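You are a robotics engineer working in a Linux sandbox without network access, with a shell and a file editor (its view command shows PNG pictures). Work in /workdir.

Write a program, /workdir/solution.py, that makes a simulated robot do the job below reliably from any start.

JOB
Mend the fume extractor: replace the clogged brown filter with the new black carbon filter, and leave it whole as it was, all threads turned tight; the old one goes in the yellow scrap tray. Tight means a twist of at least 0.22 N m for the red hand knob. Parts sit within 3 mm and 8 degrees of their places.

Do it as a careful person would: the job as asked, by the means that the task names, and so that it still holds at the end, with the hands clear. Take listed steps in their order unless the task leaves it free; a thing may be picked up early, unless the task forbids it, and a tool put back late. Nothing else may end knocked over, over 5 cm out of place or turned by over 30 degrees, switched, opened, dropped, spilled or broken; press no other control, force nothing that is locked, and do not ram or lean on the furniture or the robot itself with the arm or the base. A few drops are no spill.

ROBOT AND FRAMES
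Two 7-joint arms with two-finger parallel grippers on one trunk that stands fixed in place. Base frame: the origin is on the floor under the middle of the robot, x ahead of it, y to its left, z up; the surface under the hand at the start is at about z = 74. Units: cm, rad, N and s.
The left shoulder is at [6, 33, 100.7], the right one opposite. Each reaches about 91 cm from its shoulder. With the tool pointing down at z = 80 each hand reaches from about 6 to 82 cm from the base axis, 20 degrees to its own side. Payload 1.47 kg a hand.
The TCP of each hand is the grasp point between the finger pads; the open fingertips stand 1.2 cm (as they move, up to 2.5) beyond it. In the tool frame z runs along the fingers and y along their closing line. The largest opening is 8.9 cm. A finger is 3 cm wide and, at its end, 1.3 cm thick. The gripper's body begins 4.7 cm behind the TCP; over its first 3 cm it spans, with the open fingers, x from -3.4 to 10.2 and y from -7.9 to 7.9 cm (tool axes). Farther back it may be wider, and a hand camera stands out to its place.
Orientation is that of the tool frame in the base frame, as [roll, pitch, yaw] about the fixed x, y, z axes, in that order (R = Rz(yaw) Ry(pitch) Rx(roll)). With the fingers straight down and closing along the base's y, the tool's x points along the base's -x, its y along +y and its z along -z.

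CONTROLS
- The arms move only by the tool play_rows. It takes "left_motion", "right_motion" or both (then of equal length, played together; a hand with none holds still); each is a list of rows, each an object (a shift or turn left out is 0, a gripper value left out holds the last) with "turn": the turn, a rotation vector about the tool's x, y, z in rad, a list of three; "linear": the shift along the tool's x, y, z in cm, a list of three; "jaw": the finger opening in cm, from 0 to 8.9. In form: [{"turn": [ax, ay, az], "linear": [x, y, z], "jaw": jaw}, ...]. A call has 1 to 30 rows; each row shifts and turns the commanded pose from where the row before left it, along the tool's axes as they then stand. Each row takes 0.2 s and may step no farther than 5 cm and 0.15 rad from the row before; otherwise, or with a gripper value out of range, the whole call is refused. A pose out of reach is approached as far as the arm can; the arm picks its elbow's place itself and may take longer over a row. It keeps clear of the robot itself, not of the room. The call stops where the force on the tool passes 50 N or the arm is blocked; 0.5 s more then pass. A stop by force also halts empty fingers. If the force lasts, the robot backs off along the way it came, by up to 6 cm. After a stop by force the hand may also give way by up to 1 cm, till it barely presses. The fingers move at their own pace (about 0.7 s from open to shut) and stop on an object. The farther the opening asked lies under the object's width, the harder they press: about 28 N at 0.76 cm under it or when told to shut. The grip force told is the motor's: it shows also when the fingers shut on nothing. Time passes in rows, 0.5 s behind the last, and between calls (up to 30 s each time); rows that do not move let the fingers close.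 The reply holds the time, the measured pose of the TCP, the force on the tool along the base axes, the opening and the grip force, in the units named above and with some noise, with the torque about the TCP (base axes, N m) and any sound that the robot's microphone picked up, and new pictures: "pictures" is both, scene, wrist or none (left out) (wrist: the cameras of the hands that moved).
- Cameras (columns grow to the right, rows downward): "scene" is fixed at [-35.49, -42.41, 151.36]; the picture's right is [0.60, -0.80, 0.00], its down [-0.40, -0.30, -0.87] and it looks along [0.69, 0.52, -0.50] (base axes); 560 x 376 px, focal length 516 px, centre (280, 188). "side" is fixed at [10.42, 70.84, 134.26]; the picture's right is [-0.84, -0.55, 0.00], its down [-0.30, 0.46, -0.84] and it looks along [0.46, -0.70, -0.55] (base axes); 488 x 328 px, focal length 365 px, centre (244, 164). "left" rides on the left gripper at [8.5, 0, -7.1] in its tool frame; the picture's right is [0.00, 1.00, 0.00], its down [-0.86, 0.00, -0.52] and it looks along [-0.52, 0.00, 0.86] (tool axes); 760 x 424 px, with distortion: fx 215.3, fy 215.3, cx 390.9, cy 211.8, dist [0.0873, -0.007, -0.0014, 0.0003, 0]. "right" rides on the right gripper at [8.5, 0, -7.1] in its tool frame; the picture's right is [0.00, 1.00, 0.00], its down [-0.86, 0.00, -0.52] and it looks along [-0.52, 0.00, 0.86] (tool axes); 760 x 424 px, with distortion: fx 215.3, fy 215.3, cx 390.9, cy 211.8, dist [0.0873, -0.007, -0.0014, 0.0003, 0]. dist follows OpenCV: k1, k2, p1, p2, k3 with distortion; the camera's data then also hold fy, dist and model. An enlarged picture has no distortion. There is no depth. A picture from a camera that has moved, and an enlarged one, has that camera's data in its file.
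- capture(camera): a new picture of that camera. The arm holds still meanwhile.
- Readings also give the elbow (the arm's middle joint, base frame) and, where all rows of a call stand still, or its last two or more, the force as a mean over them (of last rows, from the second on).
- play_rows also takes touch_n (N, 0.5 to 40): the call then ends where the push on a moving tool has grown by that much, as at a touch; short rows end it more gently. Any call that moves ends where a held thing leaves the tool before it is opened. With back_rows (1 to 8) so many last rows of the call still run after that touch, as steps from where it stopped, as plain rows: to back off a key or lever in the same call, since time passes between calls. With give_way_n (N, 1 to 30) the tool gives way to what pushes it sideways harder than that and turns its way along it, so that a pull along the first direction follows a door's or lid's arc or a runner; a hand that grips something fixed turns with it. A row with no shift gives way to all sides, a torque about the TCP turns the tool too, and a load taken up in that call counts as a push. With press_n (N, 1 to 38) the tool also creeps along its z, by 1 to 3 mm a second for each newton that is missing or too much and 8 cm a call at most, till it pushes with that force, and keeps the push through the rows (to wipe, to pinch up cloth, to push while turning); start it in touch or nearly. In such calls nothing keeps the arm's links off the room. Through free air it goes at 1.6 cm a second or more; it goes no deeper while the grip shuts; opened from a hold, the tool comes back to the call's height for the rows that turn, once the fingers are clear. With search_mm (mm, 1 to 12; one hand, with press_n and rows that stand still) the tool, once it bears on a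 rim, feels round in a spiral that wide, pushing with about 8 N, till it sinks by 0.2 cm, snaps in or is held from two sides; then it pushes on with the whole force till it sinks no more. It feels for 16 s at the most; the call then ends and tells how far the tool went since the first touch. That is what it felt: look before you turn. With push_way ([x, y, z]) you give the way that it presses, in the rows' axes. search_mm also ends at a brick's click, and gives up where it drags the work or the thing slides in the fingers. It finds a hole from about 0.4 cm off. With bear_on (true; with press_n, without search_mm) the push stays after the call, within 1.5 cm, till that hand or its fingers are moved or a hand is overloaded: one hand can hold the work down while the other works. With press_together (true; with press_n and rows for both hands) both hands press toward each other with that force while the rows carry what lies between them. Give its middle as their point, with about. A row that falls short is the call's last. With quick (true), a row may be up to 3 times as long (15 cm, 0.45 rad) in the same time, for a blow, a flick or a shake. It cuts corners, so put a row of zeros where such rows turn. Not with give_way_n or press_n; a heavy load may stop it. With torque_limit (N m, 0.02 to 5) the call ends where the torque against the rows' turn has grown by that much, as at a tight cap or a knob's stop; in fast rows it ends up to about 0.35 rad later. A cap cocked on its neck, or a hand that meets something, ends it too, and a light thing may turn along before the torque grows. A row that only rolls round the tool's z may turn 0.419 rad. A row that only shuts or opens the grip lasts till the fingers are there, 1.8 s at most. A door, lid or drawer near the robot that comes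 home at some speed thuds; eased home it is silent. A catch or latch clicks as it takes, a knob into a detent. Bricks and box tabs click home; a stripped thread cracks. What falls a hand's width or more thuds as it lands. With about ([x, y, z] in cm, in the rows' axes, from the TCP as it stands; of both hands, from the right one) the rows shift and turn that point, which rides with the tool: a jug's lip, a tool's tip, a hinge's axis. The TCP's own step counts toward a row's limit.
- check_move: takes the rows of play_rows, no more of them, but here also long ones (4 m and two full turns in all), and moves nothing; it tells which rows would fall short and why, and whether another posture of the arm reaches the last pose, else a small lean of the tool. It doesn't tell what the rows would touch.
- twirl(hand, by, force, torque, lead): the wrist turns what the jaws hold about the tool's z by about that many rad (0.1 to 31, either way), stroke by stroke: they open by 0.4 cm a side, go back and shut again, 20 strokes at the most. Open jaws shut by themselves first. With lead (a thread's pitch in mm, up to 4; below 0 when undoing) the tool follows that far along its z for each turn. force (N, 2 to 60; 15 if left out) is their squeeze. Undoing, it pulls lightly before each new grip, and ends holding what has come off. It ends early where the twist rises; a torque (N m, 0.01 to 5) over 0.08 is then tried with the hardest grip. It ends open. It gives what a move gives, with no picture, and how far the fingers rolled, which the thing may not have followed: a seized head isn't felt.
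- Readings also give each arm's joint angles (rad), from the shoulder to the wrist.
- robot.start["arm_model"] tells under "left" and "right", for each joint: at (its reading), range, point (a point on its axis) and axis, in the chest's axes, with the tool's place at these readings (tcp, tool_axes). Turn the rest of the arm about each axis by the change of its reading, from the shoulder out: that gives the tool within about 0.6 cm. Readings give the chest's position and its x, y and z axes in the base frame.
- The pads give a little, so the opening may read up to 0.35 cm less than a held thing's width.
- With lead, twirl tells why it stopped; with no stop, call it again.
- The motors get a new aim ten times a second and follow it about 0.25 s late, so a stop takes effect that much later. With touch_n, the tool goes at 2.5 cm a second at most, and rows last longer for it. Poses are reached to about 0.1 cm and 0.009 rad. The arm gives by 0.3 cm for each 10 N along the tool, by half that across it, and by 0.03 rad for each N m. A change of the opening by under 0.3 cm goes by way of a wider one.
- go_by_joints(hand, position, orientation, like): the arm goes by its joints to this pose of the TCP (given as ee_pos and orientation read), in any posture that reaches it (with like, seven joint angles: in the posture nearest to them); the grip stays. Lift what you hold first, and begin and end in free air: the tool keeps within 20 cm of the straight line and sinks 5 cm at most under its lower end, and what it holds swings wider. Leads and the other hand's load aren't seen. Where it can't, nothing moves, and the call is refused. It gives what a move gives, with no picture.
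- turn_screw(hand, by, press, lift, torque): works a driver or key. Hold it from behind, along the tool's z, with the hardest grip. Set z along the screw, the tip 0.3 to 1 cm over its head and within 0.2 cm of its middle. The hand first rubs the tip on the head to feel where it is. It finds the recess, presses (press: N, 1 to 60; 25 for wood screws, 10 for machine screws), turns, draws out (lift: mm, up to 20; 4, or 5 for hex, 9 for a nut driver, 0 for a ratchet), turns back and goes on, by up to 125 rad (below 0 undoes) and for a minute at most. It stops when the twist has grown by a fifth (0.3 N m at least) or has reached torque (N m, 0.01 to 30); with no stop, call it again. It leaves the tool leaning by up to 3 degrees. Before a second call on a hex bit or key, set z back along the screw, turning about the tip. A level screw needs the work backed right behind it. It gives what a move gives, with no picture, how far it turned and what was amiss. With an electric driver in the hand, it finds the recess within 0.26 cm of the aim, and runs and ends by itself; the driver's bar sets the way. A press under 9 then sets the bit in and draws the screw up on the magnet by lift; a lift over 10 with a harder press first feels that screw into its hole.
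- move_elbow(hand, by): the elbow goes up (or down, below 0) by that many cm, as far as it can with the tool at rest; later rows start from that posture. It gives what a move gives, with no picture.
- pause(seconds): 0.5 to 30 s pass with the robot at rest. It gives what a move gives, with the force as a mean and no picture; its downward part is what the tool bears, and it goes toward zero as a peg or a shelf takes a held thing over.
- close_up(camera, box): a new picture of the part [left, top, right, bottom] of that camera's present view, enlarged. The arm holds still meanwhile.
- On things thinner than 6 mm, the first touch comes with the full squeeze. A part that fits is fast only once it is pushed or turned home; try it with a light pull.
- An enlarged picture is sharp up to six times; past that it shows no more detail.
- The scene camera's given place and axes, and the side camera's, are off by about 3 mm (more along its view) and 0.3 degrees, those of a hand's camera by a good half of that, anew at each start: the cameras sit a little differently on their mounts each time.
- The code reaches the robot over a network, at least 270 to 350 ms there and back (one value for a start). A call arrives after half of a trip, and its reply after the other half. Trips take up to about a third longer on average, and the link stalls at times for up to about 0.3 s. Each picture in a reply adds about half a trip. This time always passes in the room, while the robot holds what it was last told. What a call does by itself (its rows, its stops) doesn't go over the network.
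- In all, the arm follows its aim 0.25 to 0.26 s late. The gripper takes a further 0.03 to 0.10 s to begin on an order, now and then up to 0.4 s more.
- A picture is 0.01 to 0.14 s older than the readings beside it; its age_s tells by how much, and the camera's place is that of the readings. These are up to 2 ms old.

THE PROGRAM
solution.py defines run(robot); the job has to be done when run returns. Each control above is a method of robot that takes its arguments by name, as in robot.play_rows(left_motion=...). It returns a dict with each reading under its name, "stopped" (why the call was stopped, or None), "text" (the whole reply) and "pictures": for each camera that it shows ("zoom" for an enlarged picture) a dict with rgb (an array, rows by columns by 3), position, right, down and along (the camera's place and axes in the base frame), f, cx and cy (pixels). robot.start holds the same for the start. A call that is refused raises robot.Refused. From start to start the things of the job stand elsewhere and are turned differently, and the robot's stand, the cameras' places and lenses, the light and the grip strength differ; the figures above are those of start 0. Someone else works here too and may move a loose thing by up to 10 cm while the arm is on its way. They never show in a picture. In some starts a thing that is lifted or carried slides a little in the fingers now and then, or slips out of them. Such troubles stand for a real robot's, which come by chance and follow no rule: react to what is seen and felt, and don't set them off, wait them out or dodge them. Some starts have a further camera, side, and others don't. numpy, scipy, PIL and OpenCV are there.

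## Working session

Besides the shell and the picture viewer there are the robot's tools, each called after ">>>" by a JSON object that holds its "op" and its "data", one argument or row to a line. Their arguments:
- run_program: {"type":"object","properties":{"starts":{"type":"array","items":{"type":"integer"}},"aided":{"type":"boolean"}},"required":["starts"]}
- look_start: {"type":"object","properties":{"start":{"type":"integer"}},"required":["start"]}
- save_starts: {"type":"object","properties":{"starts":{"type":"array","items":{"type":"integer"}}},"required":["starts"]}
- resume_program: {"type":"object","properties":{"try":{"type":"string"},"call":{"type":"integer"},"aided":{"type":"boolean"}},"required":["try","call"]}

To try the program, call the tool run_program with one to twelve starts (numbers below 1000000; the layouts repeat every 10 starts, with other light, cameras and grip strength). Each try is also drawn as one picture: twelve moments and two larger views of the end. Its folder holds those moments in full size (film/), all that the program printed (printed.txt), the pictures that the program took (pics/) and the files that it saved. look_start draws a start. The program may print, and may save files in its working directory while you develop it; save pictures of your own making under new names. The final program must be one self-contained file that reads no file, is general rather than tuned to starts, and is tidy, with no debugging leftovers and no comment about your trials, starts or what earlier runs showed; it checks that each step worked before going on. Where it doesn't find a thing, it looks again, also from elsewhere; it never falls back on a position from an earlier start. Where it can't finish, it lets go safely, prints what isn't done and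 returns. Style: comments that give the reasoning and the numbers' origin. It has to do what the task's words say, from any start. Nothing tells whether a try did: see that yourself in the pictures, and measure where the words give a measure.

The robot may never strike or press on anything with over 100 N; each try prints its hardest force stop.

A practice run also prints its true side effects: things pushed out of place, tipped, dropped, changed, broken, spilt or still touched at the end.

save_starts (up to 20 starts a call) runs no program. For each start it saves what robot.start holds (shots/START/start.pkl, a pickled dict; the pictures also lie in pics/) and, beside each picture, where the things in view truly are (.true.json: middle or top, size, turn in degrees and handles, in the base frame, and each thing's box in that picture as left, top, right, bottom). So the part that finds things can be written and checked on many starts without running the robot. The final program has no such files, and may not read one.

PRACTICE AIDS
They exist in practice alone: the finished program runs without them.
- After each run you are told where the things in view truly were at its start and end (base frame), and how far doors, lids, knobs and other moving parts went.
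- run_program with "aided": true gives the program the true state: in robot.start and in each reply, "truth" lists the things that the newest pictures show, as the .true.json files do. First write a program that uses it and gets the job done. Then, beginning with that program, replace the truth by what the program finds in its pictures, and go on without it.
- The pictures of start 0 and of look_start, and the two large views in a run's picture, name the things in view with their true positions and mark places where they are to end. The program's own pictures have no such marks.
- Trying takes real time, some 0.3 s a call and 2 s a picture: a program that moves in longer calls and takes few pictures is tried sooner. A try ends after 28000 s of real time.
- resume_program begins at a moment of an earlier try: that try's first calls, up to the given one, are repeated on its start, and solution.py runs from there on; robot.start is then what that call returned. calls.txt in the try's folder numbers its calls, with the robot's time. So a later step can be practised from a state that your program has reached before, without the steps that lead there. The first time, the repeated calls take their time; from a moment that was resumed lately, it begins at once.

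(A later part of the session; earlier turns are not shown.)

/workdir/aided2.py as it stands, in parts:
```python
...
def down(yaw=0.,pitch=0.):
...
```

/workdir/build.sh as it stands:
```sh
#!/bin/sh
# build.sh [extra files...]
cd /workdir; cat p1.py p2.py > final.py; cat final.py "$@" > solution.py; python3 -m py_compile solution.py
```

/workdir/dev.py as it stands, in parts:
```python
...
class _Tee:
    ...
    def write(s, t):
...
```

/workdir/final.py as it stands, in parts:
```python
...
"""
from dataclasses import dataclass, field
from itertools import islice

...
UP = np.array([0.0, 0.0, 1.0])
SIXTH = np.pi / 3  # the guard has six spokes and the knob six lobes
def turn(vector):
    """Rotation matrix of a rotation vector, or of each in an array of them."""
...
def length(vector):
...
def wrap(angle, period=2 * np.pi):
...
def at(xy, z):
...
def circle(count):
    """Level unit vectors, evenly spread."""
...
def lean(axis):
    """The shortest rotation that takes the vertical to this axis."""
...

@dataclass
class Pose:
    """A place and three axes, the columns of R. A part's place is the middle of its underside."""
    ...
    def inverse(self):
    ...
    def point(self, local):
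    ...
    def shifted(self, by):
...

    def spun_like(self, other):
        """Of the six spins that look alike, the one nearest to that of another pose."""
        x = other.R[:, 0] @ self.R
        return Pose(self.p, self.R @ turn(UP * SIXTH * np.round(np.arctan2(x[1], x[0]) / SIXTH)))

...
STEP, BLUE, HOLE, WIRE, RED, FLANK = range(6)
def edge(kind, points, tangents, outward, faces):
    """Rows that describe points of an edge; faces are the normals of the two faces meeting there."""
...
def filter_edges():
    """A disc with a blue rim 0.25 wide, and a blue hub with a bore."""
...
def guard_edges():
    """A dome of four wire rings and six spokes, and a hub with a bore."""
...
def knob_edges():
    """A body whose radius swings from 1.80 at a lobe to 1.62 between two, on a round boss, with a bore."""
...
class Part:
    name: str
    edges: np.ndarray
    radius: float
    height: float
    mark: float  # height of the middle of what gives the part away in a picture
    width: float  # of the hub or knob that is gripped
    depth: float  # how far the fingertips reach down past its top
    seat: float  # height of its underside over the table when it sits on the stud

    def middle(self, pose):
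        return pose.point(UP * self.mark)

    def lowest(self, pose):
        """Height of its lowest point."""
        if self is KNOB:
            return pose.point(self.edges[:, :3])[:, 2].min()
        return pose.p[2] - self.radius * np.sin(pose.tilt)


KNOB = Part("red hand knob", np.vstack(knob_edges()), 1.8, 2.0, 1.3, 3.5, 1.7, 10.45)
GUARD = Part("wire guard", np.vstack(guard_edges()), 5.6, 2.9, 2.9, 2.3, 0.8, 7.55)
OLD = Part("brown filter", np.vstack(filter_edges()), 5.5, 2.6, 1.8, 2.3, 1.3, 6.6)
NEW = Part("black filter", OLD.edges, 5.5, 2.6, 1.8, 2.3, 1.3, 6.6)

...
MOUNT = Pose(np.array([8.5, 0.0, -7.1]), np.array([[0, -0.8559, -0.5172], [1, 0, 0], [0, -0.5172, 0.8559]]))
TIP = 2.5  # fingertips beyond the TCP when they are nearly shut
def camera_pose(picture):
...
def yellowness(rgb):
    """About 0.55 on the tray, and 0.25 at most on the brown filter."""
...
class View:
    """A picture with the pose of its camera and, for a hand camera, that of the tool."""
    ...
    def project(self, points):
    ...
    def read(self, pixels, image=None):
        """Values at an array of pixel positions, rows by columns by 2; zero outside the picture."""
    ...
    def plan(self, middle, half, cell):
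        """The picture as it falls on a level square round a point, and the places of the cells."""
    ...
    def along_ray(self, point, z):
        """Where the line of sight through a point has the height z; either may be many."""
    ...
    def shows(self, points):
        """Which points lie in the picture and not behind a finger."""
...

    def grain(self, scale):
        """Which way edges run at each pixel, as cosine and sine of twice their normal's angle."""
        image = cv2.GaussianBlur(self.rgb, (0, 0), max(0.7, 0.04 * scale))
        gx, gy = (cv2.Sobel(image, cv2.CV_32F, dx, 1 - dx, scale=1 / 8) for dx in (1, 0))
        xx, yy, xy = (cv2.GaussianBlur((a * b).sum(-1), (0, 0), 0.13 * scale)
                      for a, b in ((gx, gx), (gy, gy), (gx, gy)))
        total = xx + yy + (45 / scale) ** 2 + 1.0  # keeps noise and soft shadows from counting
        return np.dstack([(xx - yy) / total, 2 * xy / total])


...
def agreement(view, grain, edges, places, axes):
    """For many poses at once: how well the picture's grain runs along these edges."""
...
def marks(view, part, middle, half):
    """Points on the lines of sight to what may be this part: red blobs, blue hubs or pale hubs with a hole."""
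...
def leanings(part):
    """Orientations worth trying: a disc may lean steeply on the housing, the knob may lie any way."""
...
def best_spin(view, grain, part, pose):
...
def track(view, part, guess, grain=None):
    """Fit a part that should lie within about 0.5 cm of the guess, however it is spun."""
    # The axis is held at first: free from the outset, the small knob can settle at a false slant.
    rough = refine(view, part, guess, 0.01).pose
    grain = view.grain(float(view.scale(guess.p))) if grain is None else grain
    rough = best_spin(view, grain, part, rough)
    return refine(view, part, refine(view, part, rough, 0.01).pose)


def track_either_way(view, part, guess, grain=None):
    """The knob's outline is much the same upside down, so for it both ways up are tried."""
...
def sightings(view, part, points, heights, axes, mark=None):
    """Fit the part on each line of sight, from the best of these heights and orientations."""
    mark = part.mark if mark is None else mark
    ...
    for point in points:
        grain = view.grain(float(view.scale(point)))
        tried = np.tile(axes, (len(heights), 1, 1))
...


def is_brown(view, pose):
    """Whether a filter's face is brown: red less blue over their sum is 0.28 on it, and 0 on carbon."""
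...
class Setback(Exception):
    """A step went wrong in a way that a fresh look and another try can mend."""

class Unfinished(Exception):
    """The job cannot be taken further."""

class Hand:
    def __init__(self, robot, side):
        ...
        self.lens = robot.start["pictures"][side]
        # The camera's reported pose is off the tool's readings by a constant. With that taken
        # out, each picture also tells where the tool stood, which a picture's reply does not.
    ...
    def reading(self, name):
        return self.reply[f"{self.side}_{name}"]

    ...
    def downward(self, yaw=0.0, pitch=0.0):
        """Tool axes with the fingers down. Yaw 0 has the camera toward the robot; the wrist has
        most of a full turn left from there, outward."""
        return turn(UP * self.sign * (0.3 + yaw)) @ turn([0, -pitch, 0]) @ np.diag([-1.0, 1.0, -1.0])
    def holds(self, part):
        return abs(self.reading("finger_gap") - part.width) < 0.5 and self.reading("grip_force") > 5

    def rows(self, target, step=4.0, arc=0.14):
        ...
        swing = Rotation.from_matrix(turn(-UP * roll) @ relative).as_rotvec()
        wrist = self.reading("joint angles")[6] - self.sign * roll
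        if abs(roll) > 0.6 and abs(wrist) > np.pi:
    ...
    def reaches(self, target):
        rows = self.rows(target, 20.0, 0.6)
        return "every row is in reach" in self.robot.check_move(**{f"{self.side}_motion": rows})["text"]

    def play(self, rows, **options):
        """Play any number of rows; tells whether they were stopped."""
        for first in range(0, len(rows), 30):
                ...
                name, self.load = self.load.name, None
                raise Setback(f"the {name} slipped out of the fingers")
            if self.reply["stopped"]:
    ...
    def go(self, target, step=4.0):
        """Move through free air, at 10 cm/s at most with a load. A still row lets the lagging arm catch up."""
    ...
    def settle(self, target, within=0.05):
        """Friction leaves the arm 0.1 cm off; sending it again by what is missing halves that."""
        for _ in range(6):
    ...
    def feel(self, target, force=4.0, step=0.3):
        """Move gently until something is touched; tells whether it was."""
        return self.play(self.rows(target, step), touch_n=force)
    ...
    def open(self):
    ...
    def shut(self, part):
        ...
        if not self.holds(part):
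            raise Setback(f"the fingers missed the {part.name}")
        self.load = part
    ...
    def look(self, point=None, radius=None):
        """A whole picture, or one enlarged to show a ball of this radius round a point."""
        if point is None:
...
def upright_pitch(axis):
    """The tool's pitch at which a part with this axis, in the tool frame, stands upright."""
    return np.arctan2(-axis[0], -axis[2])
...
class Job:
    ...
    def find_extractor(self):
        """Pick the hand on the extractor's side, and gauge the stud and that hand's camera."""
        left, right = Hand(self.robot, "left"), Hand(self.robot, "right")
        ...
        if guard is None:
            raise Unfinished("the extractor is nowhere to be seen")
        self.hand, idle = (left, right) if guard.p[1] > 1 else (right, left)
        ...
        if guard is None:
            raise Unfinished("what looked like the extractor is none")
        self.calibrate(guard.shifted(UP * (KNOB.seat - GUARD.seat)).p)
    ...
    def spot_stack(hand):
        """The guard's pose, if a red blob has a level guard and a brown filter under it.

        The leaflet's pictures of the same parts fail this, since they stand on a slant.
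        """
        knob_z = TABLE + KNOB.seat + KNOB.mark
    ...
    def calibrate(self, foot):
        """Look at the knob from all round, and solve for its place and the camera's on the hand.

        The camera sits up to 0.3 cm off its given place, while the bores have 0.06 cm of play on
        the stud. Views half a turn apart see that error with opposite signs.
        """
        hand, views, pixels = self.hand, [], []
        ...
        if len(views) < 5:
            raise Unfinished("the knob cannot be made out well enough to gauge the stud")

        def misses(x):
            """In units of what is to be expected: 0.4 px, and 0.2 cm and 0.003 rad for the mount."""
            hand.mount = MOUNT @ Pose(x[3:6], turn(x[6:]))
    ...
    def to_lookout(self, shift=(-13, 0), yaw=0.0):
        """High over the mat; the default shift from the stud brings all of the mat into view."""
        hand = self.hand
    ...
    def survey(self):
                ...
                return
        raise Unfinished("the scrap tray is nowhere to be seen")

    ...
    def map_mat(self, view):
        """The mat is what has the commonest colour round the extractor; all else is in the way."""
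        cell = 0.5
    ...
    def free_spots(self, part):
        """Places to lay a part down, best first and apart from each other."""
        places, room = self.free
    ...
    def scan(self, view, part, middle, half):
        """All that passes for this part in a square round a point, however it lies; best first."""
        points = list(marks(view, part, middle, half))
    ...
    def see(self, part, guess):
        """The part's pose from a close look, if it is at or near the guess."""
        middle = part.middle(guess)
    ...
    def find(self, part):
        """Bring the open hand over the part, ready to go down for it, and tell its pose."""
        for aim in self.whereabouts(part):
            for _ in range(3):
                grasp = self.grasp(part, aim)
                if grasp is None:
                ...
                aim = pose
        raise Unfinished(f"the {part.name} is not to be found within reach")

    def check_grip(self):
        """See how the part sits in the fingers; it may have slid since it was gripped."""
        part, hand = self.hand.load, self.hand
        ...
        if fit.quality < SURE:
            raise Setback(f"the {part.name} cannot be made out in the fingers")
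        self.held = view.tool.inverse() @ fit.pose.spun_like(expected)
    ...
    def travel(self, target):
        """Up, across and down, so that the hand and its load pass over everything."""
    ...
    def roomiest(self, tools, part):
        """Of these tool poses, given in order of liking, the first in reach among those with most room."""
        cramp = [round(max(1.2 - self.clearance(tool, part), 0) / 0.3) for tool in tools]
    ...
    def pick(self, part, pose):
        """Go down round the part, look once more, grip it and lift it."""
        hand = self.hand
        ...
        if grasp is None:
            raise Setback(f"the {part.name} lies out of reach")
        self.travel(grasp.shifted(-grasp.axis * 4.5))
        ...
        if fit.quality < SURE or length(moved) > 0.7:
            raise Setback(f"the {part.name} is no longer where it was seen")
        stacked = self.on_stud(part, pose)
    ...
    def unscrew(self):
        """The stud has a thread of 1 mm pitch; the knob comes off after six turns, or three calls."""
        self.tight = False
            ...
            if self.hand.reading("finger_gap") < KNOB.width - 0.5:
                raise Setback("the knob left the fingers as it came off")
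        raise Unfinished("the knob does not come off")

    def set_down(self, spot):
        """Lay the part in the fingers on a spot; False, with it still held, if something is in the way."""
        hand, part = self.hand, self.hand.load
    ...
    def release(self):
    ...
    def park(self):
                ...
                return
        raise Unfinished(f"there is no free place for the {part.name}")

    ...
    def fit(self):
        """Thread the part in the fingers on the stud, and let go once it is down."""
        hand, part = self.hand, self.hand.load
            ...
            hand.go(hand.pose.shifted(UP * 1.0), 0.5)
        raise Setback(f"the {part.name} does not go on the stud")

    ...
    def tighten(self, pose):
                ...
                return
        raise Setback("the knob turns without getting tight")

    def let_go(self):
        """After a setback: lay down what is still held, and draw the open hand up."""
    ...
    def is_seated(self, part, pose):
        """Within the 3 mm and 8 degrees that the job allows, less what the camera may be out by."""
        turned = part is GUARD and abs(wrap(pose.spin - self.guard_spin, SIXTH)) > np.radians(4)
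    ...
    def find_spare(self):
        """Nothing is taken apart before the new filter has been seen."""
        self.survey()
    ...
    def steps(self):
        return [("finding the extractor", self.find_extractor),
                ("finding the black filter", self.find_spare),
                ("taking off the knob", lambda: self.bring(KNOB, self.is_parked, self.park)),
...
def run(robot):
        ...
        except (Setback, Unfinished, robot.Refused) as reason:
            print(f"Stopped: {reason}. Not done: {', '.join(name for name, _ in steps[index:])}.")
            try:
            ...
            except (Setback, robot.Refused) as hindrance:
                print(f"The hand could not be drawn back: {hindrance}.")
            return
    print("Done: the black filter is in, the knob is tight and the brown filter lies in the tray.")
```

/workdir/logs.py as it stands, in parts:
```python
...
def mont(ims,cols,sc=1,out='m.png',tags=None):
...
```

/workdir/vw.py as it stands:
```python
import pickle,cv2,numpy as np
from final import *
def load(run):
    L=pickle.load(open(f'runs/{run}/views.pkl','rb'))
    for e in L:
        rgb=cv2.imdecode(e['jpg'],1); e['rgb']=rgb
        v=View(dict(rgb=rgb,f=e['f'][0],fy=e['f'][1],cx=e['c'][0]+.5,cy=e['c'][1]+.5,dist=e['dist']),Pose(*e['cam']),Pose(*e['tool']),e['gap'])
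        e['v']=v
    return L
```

```bash
cd /workdir && grep -B2 "^!" runs/011_start31/trace.txt | cut -c1-200; python3 - <<'E'
import vw,logs,numpy as np
L=vw.load('011_start31')
logs.mont([e['rgb'][:,130:630] for e in L if e['by']=='_experiment'],3,0.9)
E
```

```text
   92  332.4 play_ [38.36, -4.48, 82.27] F [-0.9, 0.6, 0.2] gap 2.93 j [0.4, 0.1, 0.4, 2.4, -0.1, 0.7, -1.8] 
   100  343.8 play_ [38.36, -4.55, 78.45] F [0.8, -0.3, -1.1] gap 2.93 j [0.4, 0.2, 0.3, 2.4, -0.1, 0.6, -1.8] stopped in row 9 (right hand): the force on the tool changed by as much as was asked; the
! pitch 0 phase 0 True depth 0.85 [-0.1  -0.01  2.05] [0.1, 0.5, -0.8] gap 2.93
--
   109  353.9 play_ [38.25, -4.41, 82.2] F [-0.9, -0.4, 0.2] gap 2.92 j [0.3, 0.1, 0.4, 2.4, -0.1, 0.7, -2.4] 
   117  365.1 play_ [38.33, -4.4, 78.49] F [0.8, 0.2, 0.1] gap 2.92 j [0.3, 0.2, 0.4, 2.4, -0.1, 0.6, -2.3] stopped in row 8 (right hand): the force on the tool changed by as much as was asked; the co
! pitch 0 phase 0.52 True depth 0.81 [-0.02  0.08  2.09] [0.0, -1.2, 0.6] gap 2.92
--
   128  379.6 play_ [38.25, -4.51, 82.47] F [-0.3, -0.2, 0.4] gap 2.93 j [0.2, 0.2, 0.3, 2.2, 0.4, 0.9, -2.3] 
   133  388.2 play_ [38.37, -4.44, 78.27] F [-0.3, 0.8, 0.3] gap 2.93 j [0.3, 0.3, 0.3, 2.2, 0.3, 0.8, -2.3] stopped in row 14 (right hand): the force on the tool changed by as much as was asked; the 
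! pitch -0.4 phase 0 True depth 1.26 [ 0.04 -0.    1.64] [-0.1, -0.3, 0.1] gap 2.93
--
   146  406.7 play_ [39.18, -5.11, 82.28] F [0.1, -0.3, 0.3] gap 2.92 j [0.1, 0.4, 0.3, 2.0, 0.5, 1.2, -2.5] 
   151  414.4 play_ [39.15, -4.86, 78.34] F [0.4, -0.7, -0.4] gap 2.92 j [0.1, 0.5, 0.3, 2.0, 0.5, 1.1, -2.5] stopped in row 9 (right hand): the force on the tool changed by as much as was asked; the 
! pitch -0.75 phase 0 True depth 1.04 [0.01 0.07 1.86] [-0.3, 0.4, -0.4] gap 2.92
--
   164  434.1 play_ [39.39, -4.56, 82.39] F [0.9, 0.3, -0.2] gap 2.88 j [0.2, 0.6, 0.4, 1.7, 0.2, 1.5, -2.6] 
   172  445.6 play_ [39.42, -4.52, 78.61] F [0.7, 0.4, -0.3] gap 2.88 j [0.2, 0.7, 0.3, 1.7, 0.2, 1.4, -2.6] stopped in row 9 (right hand): the force on the tool changed by as much as was asked; the c
! pitch -0.75 phase 0.52 True depth 0.79 [ 0.02 -0.05  2.11] [-0.3, -0.2, -0.1] gap 2.88
```

View /workdir/m.png

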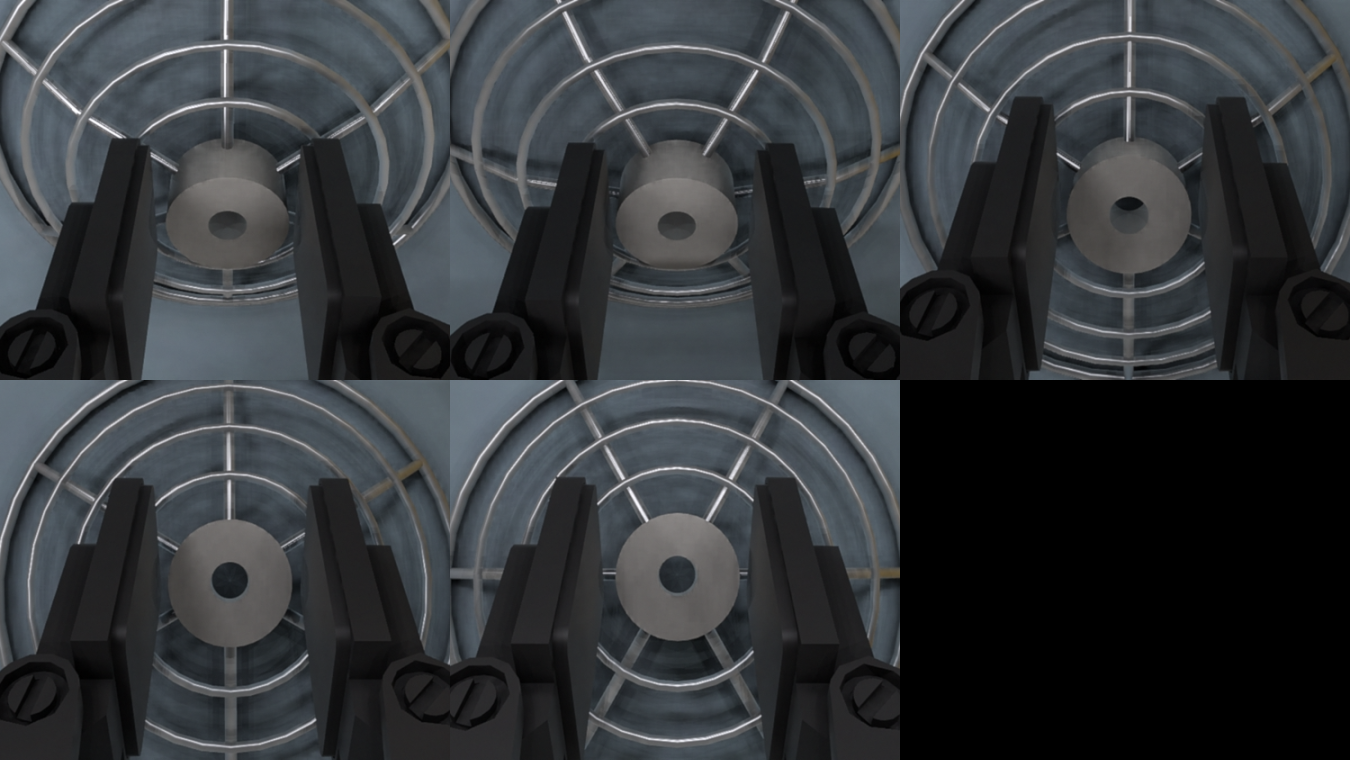

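```bash
cd /workdir && cat > ex2.py <<'E'


def _experiment(P):
    job = Job(P)
    for name, step in job.steps()[:4]: step()
    hand = job.hand
    home = job.known[GUARD].p
    def tool_for(pose, pitch, depth):
        yaw = wrap(hand.sign * pose.spin - 0.3, SIXTH)
        R = hand.downward(yaw, pitch)
        corner = np.array([-1.1 if pitch < -0.05 else 0, 0, TIP])
        return Pose(pose.point(UP * (2.9 - depth)) - R @ corner, R)
    res = ''
    for k in range(16):
        pitch = (0, -0.4)[k % 2]
        try:
            pose = job.find(GUARD)
            if pose.tilt > 0.1: res += ' tilted'; break
            job.travel(tool_for(pose, pitch, -3))
            if pitch:
                hand.play([{'jaw': 2.8}])
                hand.settle(tool_for(pose, pitch, 0.3))
                hand.feel(tool_for(pose, pitch, 1.4), 2.5, 0.15)
            else:
                hand.go(tool_for(pose, pitch, 0.5)); hand.settle(tool_for(pose, pitch, 0.8), 0.07)
            hand.shut(GUARD); job.held = hand.pose.inverse() @ pose
            g = hand.pose; z0 = job.held.p @ -job.held.axis
            c = hand.pose.point([-1.1 if pitch < -0.05 else 0, 0, TIP]); d = pose.p[2] + 2.9 - c[2]
            res += f" {'UP'[k % 2]}{d:.2f}:"
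            hand.go(g.shifted(UP * 2), 1); hand.go(g.shifted(UP * 9)); hand.go(g.shifted(UP * 9 + [3, 0, 0])); hand.go(g.shifted(at(home - pose.p, 2)))
            job.check_grip()
            res += f"{job.held.p @ -job.held.axis - z0:+.2f}/{np.degrees((hand.pose @ job.held).tilt):.0f}"
            hand.feel(hand.pose.shifted(-UP * 3), 3.0); job.release()
        except Setback as e:
            res += 'LOST' if 'slipped' in str(e) else 'X'; job.let_go()
    print(res); open('res.txt', 'w').write(res)
E
./build.sh dev.py ex2.py
```

```text
(no output)
```

>>> {"op": "run_program", "data": {
  "starts": [32,40,39,30],
  "aided": true
}}

```text
start 32: the program ran to its end; ended at 834 s after 419 calls; force stops 0; side effects: none; picture: runs/012_start32/film.png
truly, at the start (base frame, cm): black carbon filter middle [43.8, -11.2, 75.3], turned 147.0 degrees; wire guard middle [60.5, 6.0, 83.0], turned -90.0 degrees; red hand knob middle [60.5, 6.0, 85.5], turned -90.0 degrees; clogged brown filter middle [60.5, 6.0, 81.9], turned -90.0 degrees; fume scrap top [46.5, 22.5, 74.4], turned -90.0 degrees; yellow scrap tray middle [46.5, 22.5, 75.5], turned -90.0 degrees; brown probe block middle [39.7, -25.5, 75.2], turned -84.0 degrees; brown probe block middle [39.7, -30.3, 75.2], turned -90.0 degrees; brown probe block middle [39.7, -35.1, 75.2], turned -83.0 degrees; clear press plate middle [48.5, -35.0, 75.6], turned -90.0 degrees; white end stop middle [58.0, -28.0, 75.6], turned -90.0 degrees; brown probe block middle [39.7, -39.9, 75.2], turned -96.0 degrees
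truly, at the end (base frame, cm): black carbon filter middle [43.8, -11.2, 75.3], turned 147.0 degrees; wire guard middle [43.0, 5.8, 75.4], turned -74.0 degrees; red hand knob middle [67.6, 19.0, 75.0], turned -85.0 degrees; clogged brown filter middle [60.5, 6.0, 81.9], turned -90.0 degrees; fume scrap top [46.5, 22.5, 74.4], turned -90.0 degrees; yellow scrap tray middle [46.5, 22.5, 75.5], turned -90.0 degrees; brown probe block middle [39.7, -25.5, 75.2], turned -84.0 degrees; brown probe block middle [39.7, -44.7, 75.2], turned -89.0 degrees; brown probe block middle [39.7, -30.3, 75.2], turned -90.0 degrees; brown probe block middle [39.7, -49.5, 75.2], turned -92.0 degrees; brown probe block middle [39.7, -39.9, 75.2], turned -96.0 degrees; white end stop middle [58.0, -28.0, 75.6], turned -90.0 degrees; brown probe block middle [39.7, -35.1, 75.2], turned -83.0 degrees; leaflet middle [85.6, 4.2, 87.3], turned -81.0 degrees; clear press plate middle [48.5, -35.0, 75.6], turned -90.0 degrees; sample strip middle [48.5, -56.5, 75.5], turned -90.0 degrees

start 40: the program ran to its end; ended at 782 s after 400 calls; force stops 0; side effects: none; picture: runs/012_start40/film.png
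truly, at the start (base frame, cm): black carbon filter middle [47.7, -1.9, 75.3], turned 130.0 degrees; wire guard middle [60.5, 11.0, 83.0], turned -90.0 degrees; red hand knob middle [60.5, 11.0, 85.5], turned -90.0 degrees; clogged brown filter middle [60.5, 11.0, 81.9], turned -90.0 degrees; fume scrap top [46.5, 27.5, 74.4], turned -90.0 degrees; brown probe block middle [39.7, -20.5, 75.2], turned -84.0 degrees; yellow scrap tray middle [46.5, 27.5, 75.5], turned -90.0 degrees; brown probe block middle [39.7, -25.3, 75.2], turned -90.0 degrees; brown probe block middle [39.7, -30.1, 75.2], turned -83.0 degrees; white end stop middle [58.0, -23.0, 75.6], turned -90.0 degrees; clear press plate middle [48.5, -30.0, 75.6], turned -90.0 degrees; brown probe block middle [39.7, -34.9, 75.2], turned -96.0 degrees
truly, at the end (base frame, cm): black carbon filter middle [47.7, -1.9, 75.3], turned 130.0 degrees; wire guard middle [42.9, 11.3, 75.4], turned -82.0 degrees; red hand knob middle [60.7, -2.7, 75.0], turned 136.0 degrees; clogged brown filter middle [60.5, 11.0, 81.9], turned -90.0 degrees; fume scrap top [46.5, 27.5, 74.4], turned -90.0 degrees; yellow scrap tray middle [46.5, 27.5, 75.5], turned -90.0 degrees; brown probe block middle [39.7, -20.5, 75.2], turned -84.0 degrees; leaflet middle [82.0, 10.9, 87.3], turned -102.0 degrees; brown probe block middle [39.7, -44.5, 75.2], turned -92.0 degrees; brown probe block middle [39.7, -39.7, 75.2], turned -89.0 degrees; brown probe block middle [39.7, -25.3, 75.2], turned -90.0 degrees; white end stop middle [58.0, -23.0, 75.6], turned -90.0 degrees; brown probe block middle [39.7, -34.9, 75.2], turned -96.0 degrees; brown probe block middle [39.7, -30.1, 75.2], turned -83.0 degrees; sample strip middle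 [48.5, -51.5, 75.5], turned -90.0 degrees; white end stop middle [66.2, -24.0, 75.6], turned 90.0 degrees

start 39: the program ran to its end; ended at 820 s after 423 calls; force stops 0; side effects: none; picture: runs/012_start39/film.png
truly, at the start (base frame, cm): black carbon filter middle [51.6, -22.7, 75.3], turned 94.0 degrees; wire guard middle [60.5, -4.0, 83.0], turned -90.0 degrees; red hand knob middle [60.5, -4.0, 85.5], turned -90.0 degrees; clogged brown filter middle [60.5, -4.0, 81.9], turned -90.0 degrees; fume scrap top [46.5, 12.5, 74.4], turned -90.0 degrees; brown probe block middle [39.7, -35.5, 75.2], turned -84.0 degrees; brown probe block middle [39.7, -40.3, 75.2], turned -90.0 degrees; yellow scrap tray middle [46.5, 12.5, 75.5], turned -90.0 degrees; white end stop middle [58.0, -38.0, 75.6], turned -90.0 degrees; brown probe block middle [39.7, -45.1, 75.2], turned -83.0 degrees; clear press plate middle [48.5, -45.0, 75.6], turned -90.0 degrees; brown probe block middle [39.7, -49.9, 75.2], turned -96.0 degrees; white end stop middle [66.2, -39.0, 75.6], turned 90.0 degrees
truly, at the end (base frame, cm): black carbon filter middle [51.6, -22.7, 75.3], turned 94.0 degrees; wire guard middle [43.0, -4.1, 75.4], turned -106.0 degrees; red hand knob middle [44.0, -16.2, 75.0], turned -92.0 degrees; clogged brown filter middle [60.5, -4.0, 81.9], turned -90.0 degrees; fume scrap top [46.5, 12.5, 74.4], turned -90.0 degrees; yellow scrap tray middle [46.5, 12.5, 75.5], turned -90.0 degrees; brown probe block middle [39.7, -35.5, 75.2], turned -84.0 degrees; brown probe block middle [39.7, -40.3, 75.2], turned -90.0 degrees; white end stop middle [58.0, -38.0, 75.6], turned -90.0 degrees; leaflet middle [83.6, -10.2, 87.3],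 turned -108.0 degrees; clear press plate middle [48.5, -45.0, 75.6], turned -90.0 degrees; white end stop middle [66.2, -39.0, 75.6], turned 90.0 degrees; brown probe block middle [39.7, -45.1, 75.2], turned -83.0 degrees

start 30: the program ran to its end; ended at 741 s after 381 calls; force stops 0; side effects: none; picture: runs/012_start30/film.png
truly, at the start (base frame, cm): black carbon filter middle [47.7, -1.9, 75.3], turned 130.0 degrees; wire guard middle [60.5, 11.0, 83.0], turned -90.0 degrees; red hand knob middle [60.5, 11.0, 85.5], turned -90.0 degrees; clogged brown filter middle [60.5, 11.0, 81.9], turned -90.0 degrees; fume scrap top [46.5, 27.5, 74.4], turned -90.0 degrees; yellow scrap tray middle [46.5, 27.5, 75.5], turned -90.0 degrees; brown probe block middle [39.7, -20.5, 75.2], turned -84.0 degrees; brown probe block middle [39.7, -25.3, 75.2], turned -90.0 degrees; brown probe block middle [39.7, -30.1, 75.2], turned -83.0 degrees; clear press plate middle [48.5, -30.0, 75.6], turned -90.0 degrees; white end stop middle [58.0, -23.0, 75.6], turned -90.0 degrees; brown probe block middle [39.7, -34.9, 75.2], turned -96.0 degrees
truly, at the end (base frame, cm): black carbon filter middle [47.7, -1.9, 75.3], turned 130.0 degrees; wire guard middle [42.7, 11.6, 75.4], turned -87.0 degrees; red hand knob middle [66.0, 24.0, 75.0], turned -62.0 degrees; clogged brown filter middle [60.5, 11.0, 81.9], turned -90.0 degrees; fume scrap top [46.5, 27.5, 74.4], turned -90.0 degrees; yellow scrap tray middle [46.5, 27.5, 75.5], turned -90.0 degrees; brown probe block middle [39.7, -20.5, 75.2], turned -84.0 degrees; leaflet middle [82.0, 10.9, 87.3], turned -102.0 degrees; brown probe block middle [39.7, -44.5, 75.2], turned -92.0 degrees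; brown probe block middle [39.7, -39.7, 75.2], turned -89.0 degrees; brown probe block middle [39.7, -25.3, 75.2], turned -90.0 degrees; white end stop middle [58.0, -23.0, 75.6], turned -90.0 degrees; brown probe block middle [39.7, -34.9, 75.2], turned -96.0 degrees; brown probe block middle [39.7, -30.1, 75.2], turned -83.0 degrees; sample strip middle [48.5, -51.5, 75.5], turned -90.0 degrees; white end stop middle [66.2, -24.0, 75.6], turned 90.0 degrees
```

```bash
cd /workdir && for f in runs/012_*/res.txt; do echo $f; cat $f; echo; done
```

```text
runs/012_start30/res.txt
 U0.75:+0.01/0 P1.18:-0.08/0 U0.83:-0.04/0 P1.20:-0.04/0 U0.87:-0.03/0 P1.19:-0.06/0 U0.69:-0.01/0 P1.21:-0.01/0 U0.82:-0.01/0 P1.20:-0.05/0 U0.82:-0.01/0 P1.20:-0.05/0 U0.77:-0.01/0 P1.18:-0.09/0 U0.73:-0.03/0 P0.97:-0.07/0
runs/012_start32/res.txt
 U0.71:-0.03/0 P1.14:LOST U0.83:LOST P1.11:-0.10/1 U0.81:LOST P1.15:-0.07/0 U0.82:-0.02/0 P1.13:-0.09/0 U0.85:-0.02/0 P1.17:-0.06/0 U0.82:-0.02/0 P1.13:LOST U0.72:-0.01/0 P1.07:-0.08/0 U0.84:-0.03/0 P1.14:-0.06/0
runs/012_start39/res.txt
 U0.77:-0.04/0 P1.11:-0.07/0 U0.81:LOST P1.11:-0.10/0 U0.79:-0.04/0 P1.11:-0.14/0 U0.80:-0.02/0 P1.10:-0.09/0 U0.83:-0.01/0 P1.10:LOST U0.79:-0.01/0 P1.10:-0.16/0 U0.78:-0.04/0 P0.99:-0.10/0 U0.80:-0.03/0 P1.08:-0.09/0
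runs/012_start40/res.txt
 U0.78:-0.05/0 P1.07:-0.02/0 U0.75:-0.10/0 P0.91:-0.03/0 U0.79:-0.01/0 P1.04:-0.04/0 U0.75:-0.07/0 P1.06:-0.01/0 U0.70:-0.04/0 P1.06:-0.01/0 U0.77:LOST P1.07:+0.00/0 U0.72:-0.03/0 P1.05:+0.03/0 U0.75:-0.05/0 P0.70:-0.03/0
```

```bash
cd /workdir && for s in 20 24 27; do echo == $s; grep -B2 -E "did not get|could not" runs/009_start$s/trace.txt | cut -c1-240 | grep -v "^--" | head -12; done; sed -n '/pick wire/,$p' runs/010_start32/trace.txt | grep -A22 "^2[67][0-9] .*pick wire" | cut -c1-170 | head -30; grep -h -o "stopped in row.*" runs/0{09,10}_*/trace.txt | sed 's/row [0-9]*//; s/(left hand)//; s/(right hand)//' | cut -c1-70 | sort | uniq -c
```

```text
== 20
72  287.4 see red hand knob [68.81 -1.1  75.18] tilt 9.8 spin 26  TRUE [68.8, -1.1, 75.1] 10 146.0
72  287.4 pick red hand knob
Trying again: the hand did not get where it was sent.
== 24
100  344.8 let_go
   101  347.1 play_ [62.1, -18.29, 79.07] F [0.1, -0.2, 0.8] gap 5.43 j [0.5, 0.6, -0.3, 1.8, 0.3, 0.8, 2.5] 
Stopped: the hand did not get where it was sent. Not done: taking off the knob, taking off the guard, putting the brown filter in the tray, fitting the black filter, fitting the guard, tightening the knob, clearing the hand.
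== 27
74  303.4 scan red hand knob 
76  313.6 scan red hand knob 0.82 [ 76.51 -18.4   72.88] tilt 26.4 spin -33  TRUE [75.9, -17.5, 75.0] 180 92.0
Trying again: the hand did not get where it was sent.
87  339.5 scan red hand knob 
89  349.9 scan red hand knob 0.76 [ 76.36 -18.21  73.69] tilt 32.5 spin 21  TRUE [75.9, -17.5, 75.0] 180 92.0
Trying again: the hand did not get where it was sent.
100  376.5 scan red hand knob 
102  386.5 scan red hand knob 0.77 [ 76.42 -18.37  73.03] tilt 26.1 spin 39  TRUE [75.9, -17.5, 75.0] 180 92.0
Trying again: the hand did not get where it was sent.
114  412.8 scan red hand knob 
116  423.3 scan red hand knob 0.77 [ 76.33 -18.19  73.37] tilt 22.6 spin 28  TRUE [75.9, -17.5, 75.0] 180 92.0
Trying again: the hand did not get where it was sent.
266  614.6 pick wire guard
   270  631.3 play_ [58.96, 6.65, 88.09] F [-1.0, -0.7, 0.0] gap 5.46 j [0.2, 0.3, 0.2, 2.1, -0.2, 0.3, -0.2] 
   273  634.7 play_ [59.08, 6.63, 88.21] F [-0.5, -0.8, 0.5] gap 2.36 j [0.2, 0.3, 0.2, 2.1, -0.2, 0.3, -0.2] 
274  636.2 fit
275  636.2 check_grip held [-0.03 -0.11  4.61] [60.43  6.08 87.26] tilt 26.7 spin -81  TRUE [60.4, 6.1, 87.2] 26 -20.0
280  643.2 check_grip held [-0.06 -0.06  4.64] [60.59  6.06 88.19] tilt 0.6 spin -25  TRUE [60.6, 6.0, 88.1] 1 35.0
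   287  654.8 play_ [60.66, 5.95, 89.16] F [0.7, 0.0, -1.0] gap 2.32 j [0.3, 0.5, 0.2, 1.5, -0.1, 1.1, 0.5] 
288  654.8 check_grip held [-0.07 -0.02  4.65] [60.56  5.9  85.96] tilt 0.0 spin -24  TRUE [60.5, 5.9, 85.9] 0 36.0
   289  658.5 play_ [60.6, 6.04, 86.22] F [0.5, -0.6, 1.9] gap 2.32 j [0.3, 0.6, 0.2, 1.6, -0.1, 1.0, 0.5] 
   290  659.9 play_ [60.58, 6.04, 86.13] F [-0.4, -0.3, 0.2] gap 5.54 j [0.3, 0.6, 0.2, 1.6, -0.1, 1.0, 0.5] 
294  668.1 see wire guard [60.51  5.99 83.05] tilt 0.0 spin -24  TRUE [60.5, 6.0, 83.0] 0 36.0
294  668.1 pick wire guard
   296  672.0 play_ [60.63, 5.88, 86.21] F [-0.2, 0.9, -0.7] gap 5.54 j [-0.0, 0.7, 0.7, 1.5, -0.4, 1.1, -2.1] 
   299  675.4 play_ [60.52, 5.98, 86.15] F [0.1, 0.5, 1.3] gap 2.4 j [-0.0, 0.7, 0.6, 1.6, -0.4, 1.1, -2.1] 
300  677.5 fit
301  677.5 check_grip held [ 0.04 -0.    4.61] [60.42  6.02 87.69] tilt 0.0 spin -25  TRUE [60.4, 6.0, 87.7] 0 35.0
304  679.7 check_grip held [ 0.03 -0.    4.58] [60.47  5.98 88.19] tilt 0.0 spin -30  TRUE [60.5, 6.0, 88.1] 0 30.0
   306  684.4 play_ [60.67, 6.03, 89.09] F [-0.4, -0.2, -0.6] gap 2.4 j [-0.1, 0.6, 0.7, 1.5, -0.4, 1.1, -2.2] 
307  684.4 check_grip held [ 0.06 -0.    4.59] [60.64  6.   85.96] tilt 0.0 spin -30  TRUE [60.6, 6.0, 86.0] 0 30.0
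   308  688.2 play_ [60.49, 6.0, 86.2] F [-0.1, 0.1, 0.5] gap 2.4 j [-0.1, 0.7, 0.7, 1.6, -0.4, 1.1, -2.2] 
   309  689.7 play_ [60.5, 6.01, 86.08] F [0.1, -0.5, -0.4] gap 5.46 j [-0.1, 0.7, 0.7, 1.6, -0.4, 1.1, -2.2] 
312  692.8 see wire guard [60.48  5.98 83.07] tilt 0.0 spin -30  TRUE [60.5, 6.0, 83.0] 0 30.0
312  692.8 bring red hand knob
     69 stopped in  : the force on the tool changed by as much as was asked; t
      8 stopped in  : the held thing left the tool; the commanded pose is now 
```

```bash
cd /workdir && cp p1.py p1_v2.py && cp p2.py p2_v2.py && python3 - <<'E'
import re
s=open('p1.py').read()
def rep(a,b):
    global s
    assert s.count(a)==1,(s.count(a),a)
    s=s.replace(a,b)
rep('''    height: float
    mark: float''','''    body: float  # its height without the hub
    height: float
    mark: float''')
rep('''KNOB = Part("red hand knob", np.vstack(knob_edges()), 1.8, 2.0, 1.3, 3.5, 1.7, 10.45)
GUARD = Part("wire guard", np.vstack(guard_edges()), 5.6, 2.9, 2.9, 2.3, 0.8, 7.55)
OLD = Part("brown filter", np.vstack(filter_edges()), 5.5, 2.6, 1.8, 2.3, 1.3, 6.6)
NEW = Part("black filter", OLD.edges, 5.5, 2.6, 1.8, 2.3, 1.3, 6.6)''',
'''KNOB = Part("red hand knob", np.vstack(knob_edges()), 1.8, 2.0, 2.0, 1.3, 3.5, 1.7, 10.45)
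GUARD = Part("wire guard", np.vstack(guard_edges()), 5.6, 2.0, 2.9, 2.9, 2.3, 0.8, 7.55)
OLD = Part("brown filter", np.vstack(filter_edges()), 5.5, 1.0, 2.6, 1.8, 2.3, 1.3, 6.6)
NEW = replace(OLD, name="black filter")''')
rep("from dataclasses import dataclass, field\n","from dataclasses import dataclass, field, replace\n")
rep('''        return pose.p[2] - self.radius * np.sin(pose.tilt)
''','''        return pose.p[2] - self.radius * np.sin(pose.tilt)

    def bulk(self, pose):
        """Points on both its faces, too close together for the stud to hide between them."""
        return pose.point(np.vstack([share * self.radius * circle(24) + z * UP
                                     for share in (0.25, 0.5, 0.75, 1.0) for z in (0, self.body)]))
''')
rep('''    grain = view.grain(float(view.scale(guess.p))) if grain is None else grain
    rough = best_spin(view, grain, part, rough)
''','''    if part in (KNOB, GUARD):
        rough = best_spin(view, grain or view.grain(float(view.scale(guess.p))), part, rough)
''')
s=s.replace("grain or view.grain(float(view.scale(guess.p)))","view.grain(guess.p) if grain is None else grain")
rep('''    def grain(self, scale):
        """Which way edges run at each pixel, as cosine and sine of twice their normal's angle."""
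''','''    def grain(self, point):
        """Which way edges as far off as this point run, as cosine and sine of twice their normal's angle."""
        scale = float(self.scale(point))
''')
rep("grain = view.grain(float(view.scale(point)))","grain = view.grain(point)")
rep('''@dataclass
class Pose:''','''def angle_between(axes, others):
    return np.arccos(np.clip((np.trace(axes.T @ others) - 1) / 2, -1, 1))


@dataclass
class Pose:''')
rep('''    def spun_like(self, other):''','''    def near(self, other, distance, angle):
        return length(self.p - other.p) < distance and angle_between(self.R, other.R) < angle

    def spun_like(self, other):''')
open('p1.py','w').write(s)
E
cat > p2.py <<'E'


# ------------------------------------------------------------------------------------------- hand

TABLE = 74.0  # as described; measured anew once the knob has been found
OPEN = 5.5  # opening for a grip: 1 cm to spare on each side of the knob
POSTURE = [0.5, 0.3, 0.0, 1.7, 0.0, 1.2, -2.3]  # joints of an arm reaching ahead, elbow up, tool down
PITCH = (-1.13, 0.61)  # camera side up, camera side down: beyond these the gripper's body meets the table
YAWS = np.arange(0, 4.8, 0.4)


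class Setback(Exception):
    """A step went wrong in a way that a fresh look and another try can mend."""


class Unfinished(Exception):
    """The job cannot be taken further."""


def rows_through(poses):
    steps = [before.inverse() @ after for before, after in zip(poses, poses[1:])]
    return [{"linear": step.p.tolist(), "turn": Rotation.from_matrix(step.R).as_rotvec().tolist()} for step in steps]


class Hand:
    def __init__(self, robot, side):
        self.robot, self.side = robot, side
        self.sign = 1 if side == "left" else -1
        self.reply = robot.start
        self.shoulder = np.array([6.0, 33.0 * self.sign])
        self.load = None  # the part in the fingers
        self.mount = MOUNT  # until it is calibrated
        self.lens = robot.start["pictures"][side]
        # The camera's reported pose is off the tool's readings by a constant. With that taken
        # out, each picture also tells where the tool stood, which a picture's reply does not.
        given, nominal = camera_pose(self.lens), self.pose @ MOUNT
        self.offset = Pose(given.p - nominal.p, given.R @ nominal.R.T)

    def reading(self, name):
        return self.reply[f"{self.side}_{name}"]

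    @property
    def pose(self):
        return Pose(np.array(self.reading("ee_pos"), float),
                    Rotation.from_euler("xyz", self.reading("orientation")).as_matrix())

    @property
    def gap(self):
        return self.reading("finger_gap")

    def downward(self, yaw=0.0, pitch=0.0):
        """Tool axes with the fingers down. Yaw 0 has the camera toward the robot; the wrist has
        most of a full turn left from there, outward."""
        return turn(UP * self.sign * (0.3 + yaw)) @ turn([0, -pitch, 0]) @ np.diag([-1.0, 1.0, -1.0])

    def holds(self, part):
        return abs(self.gap - part.width) < 0.5 and self.reading("grip_force") > 5

    def way(self, target, step, arc=0.14):
        """Poses along the straight line to a target, rolling the way round that the wrist can go."""
        start = self.pose
        relative = start.R.T @ target.R
        roll = np.arctan2(relative[1, 0] - relative[0, 1], relative[0, 0] + relative[1, 1])
        swing = Rotation.from_matrix(relative @ turn(-UP * roll)).as_rotvec()
        wrist = self.reading("joint angles")[6] - self.sign * roll
        if abs(roll) > 0.6 and abs(wrist) > np.pi:
            roll += self.sign * np.sign(wrist) * 2 * np.pi
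        shift = target.p - start.p
        count = max(1, int(np.ceil(max(length(shift) / step, np.hypot(roll, length(swing)) / arc))))
        return [Pose(start.p + shift * t, start.R @ turn(swing * t) @ turn(UP * roll * t))
                for t in np.linspace(0, 1, count + 1)]

    def reaches(self, target):
        rows = rows_through(self.way(target, 20.0, 0.6))
        return "every row is in reach" in self.robot.check_move(**{f"{self.side}_motion": rows})["text"]

    def play(self, rows, **options):
        """Play any number of rows; tells whether they were stopped."""
        for first in range(0, len(rows), 30):
            self.reply = self.robot.play_rows(**{f"{self.side}_motion": rows[first:first + 30]}, **options)
            if self.load is not None and not self.holds(self.load):
                name, self.load = self.load.name, None
                raise Setback(f"the {name} slipped out of the fingers")
            if self.reply["stopped"]:
                return True
        return False

    def follow(self, poses):
        """Move through free air, as far as the arm reaches. A still row lets the lagging arm catch up."""
        if self.play(rows_through(poses) + [{}]):
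            raise Setback("the hand was stopped on its way")

    def go(self, target, step=4.0):
        self.follow(self.way(target, step))

    def rise(self, z):
        if self.pose.p[2] < z - 0.5:
            self.go(Pose(at(self.pose.p, z), self.pose.R), 2.0)

    def back_off(self):
        self.go(self.pose.shifted(-self.pose.axis * 4.5), 1.5)

    def feel(self, target, force=6.0, step=0.5):
        """Move gently until something is touched; tells whether it was."""
        return self.play(rows_through(self.way(target, step)) + [{}], touch_n=force)

    def settle(self, target, within=0.05):
        """Friction leaves the arm 0.1 cm off; sending it again by what is missing halves that."""
        for _ in range(6):
            miss = self.pose.p - target.p
            there = length(miss[:2]) < within and self.pose.near(target, within + 0.06, 0.014)
            if there or self.feel(target):
                return

    def open(self):
        self.load = None
        if self.gap < OPEN - 0.3 or self.gap > OPEN + 0.3:
            self.play([{"jaw": OPEN}])

    def shut(self, part):
        self.play([{"jaw": 0.0}])
        if not self.holds(part):
            raise Setback(f"the fingers missed the {part.name}")
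        self.load = part

    def twirl(self, **options):
        self.load = None
        self.reply = self.robot.twirl(hand=self.side, force=30, **options)
        return self.reply["stopped"] or ""

    def unfold(self):
        """Rows can leave the shoulder cramped or the wrist turned over; high in free air, undo that."""
        off = np.abs(np.subtract(self.reading("joint angles"), POSTURE))
        if max(off[0], off[2]) > 1.0 or off[4] > 1.8:
            try:
                self.reply = self.robot.go_by_joints(hand=self.side, position=self.reading("ee_pos"),
                                                     orientation=self.reading("orientation"), like=POSTURE)
            except self.robot.Refused:
                pass  # the present posture will have to do

    def look(self, point=None, radius=None):
        """A whole picture, or one enlarged to show a ball of this radius round a point."""
        if point is None:
            picture = self.robot.capture(camera=self.side)["pictures"][self.side]
        else:
            whole = View(self.lens, self.pose @ self.mount)
            size = np.array(whole.rgb.shape[1::-1])
            half = float(np.clip(radius * whole.scale(point), 40, size[1] / 2))
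            middle = np.clip(whole.project(point), half, size - half)
            box = [int(value) for value in (*(middle - half), *(middle + half))]
            picture = self.robot.close_up(camera=self.side, box=box)["pictures"]["zoom"]
        given = camera_pose(picture)
        tool = Pose(given.p - self.offset.p, self.offset.R.T @ given.R) @ MOUNT.inverse()
        return View(picture, tool @ self.mount, tool, self.gap)


def gripper_points(gap):
    """Points on the fingers, the gripper's body and the wrist, and on the camera's line of sight."""
    fingers = [(x, side * (gap / 2 + thick * (1.3 + 0.5 * (TIP - z))), z)
               for x in (-1.5, 1.5) for side in (-1, 1) for thick in (0, 1) for z in (TIP, 1, -0.5, -2, -3.5)]
    body = [(x, y, z) for x in np.linspace(-3.4, 10.2, 8) for y in np.linspace(-7.9, 7.9, 9) for z in (-4.7, -7.7)]
    wrist = [4.5 * circle(12) + z * UP for z in range(-11, -30, -3)]
    return np.vstack([fingers, body, *wrist, np.outer(np.linspace(0.3, 1, 6), MOUNT.p)])


def upright_pitch(axis):
    """The tool's pitch at which a part with this axis, in the tool frame, stands upright."""
    return np.arctan2(-axis[0], -axis[2])


def laying_pitch(axis):
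    """The pitch for laying a part down: upright, or on its side where the hand cannot pitch that far.

    Let go within 0.45 of upright, the knob falls onto its foot: it tips over only at 0.6.
    """
    pitch = upright_pitch(axis)
    if abs(pitch - np.clip(pitch, *PITCH)) > 0.45:
        pitch -= np.sign(pitch) * np.pi / 2
    return np.clip(pitch, *PITCH)


# -------------------------------------------------------------------------------------------- job

STUD_TOP = 11.5  # over the table
HOUSING = 6.6  # half the width of the extractor's square housing, and also its height
TRAY_HALF, TRAY_RIM, TRAY_FLOOR = 8.0, 3.0, 0.4
CARRY = 3.8  # a load's height over the table: it clears by 0.9 a part that someone has moved in its way
TRAVEL = 19.0  # TCP over the table at which the fingertips clear even a disc that leans on the stud
LOOKOUT = 30.0  # TCP over the table at which the camera sees the whole mat
SURE = 0.55  # true fits have a quality of 0.6 to 1, fits to clutter one of about 0.4
TORQUE = 0.35  # N m; 0.22 is asked for, and the rest is margin for the sensor's noise
TRIES = 16


class Job:
    def __init__(self, robot):
        self.robot = robot
        self.hand = None
        self.table = TABLE
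        self.stud = None  # its place on the table, with the axes of the housing
        self.guard_spin = 0.0
        self.tray = None
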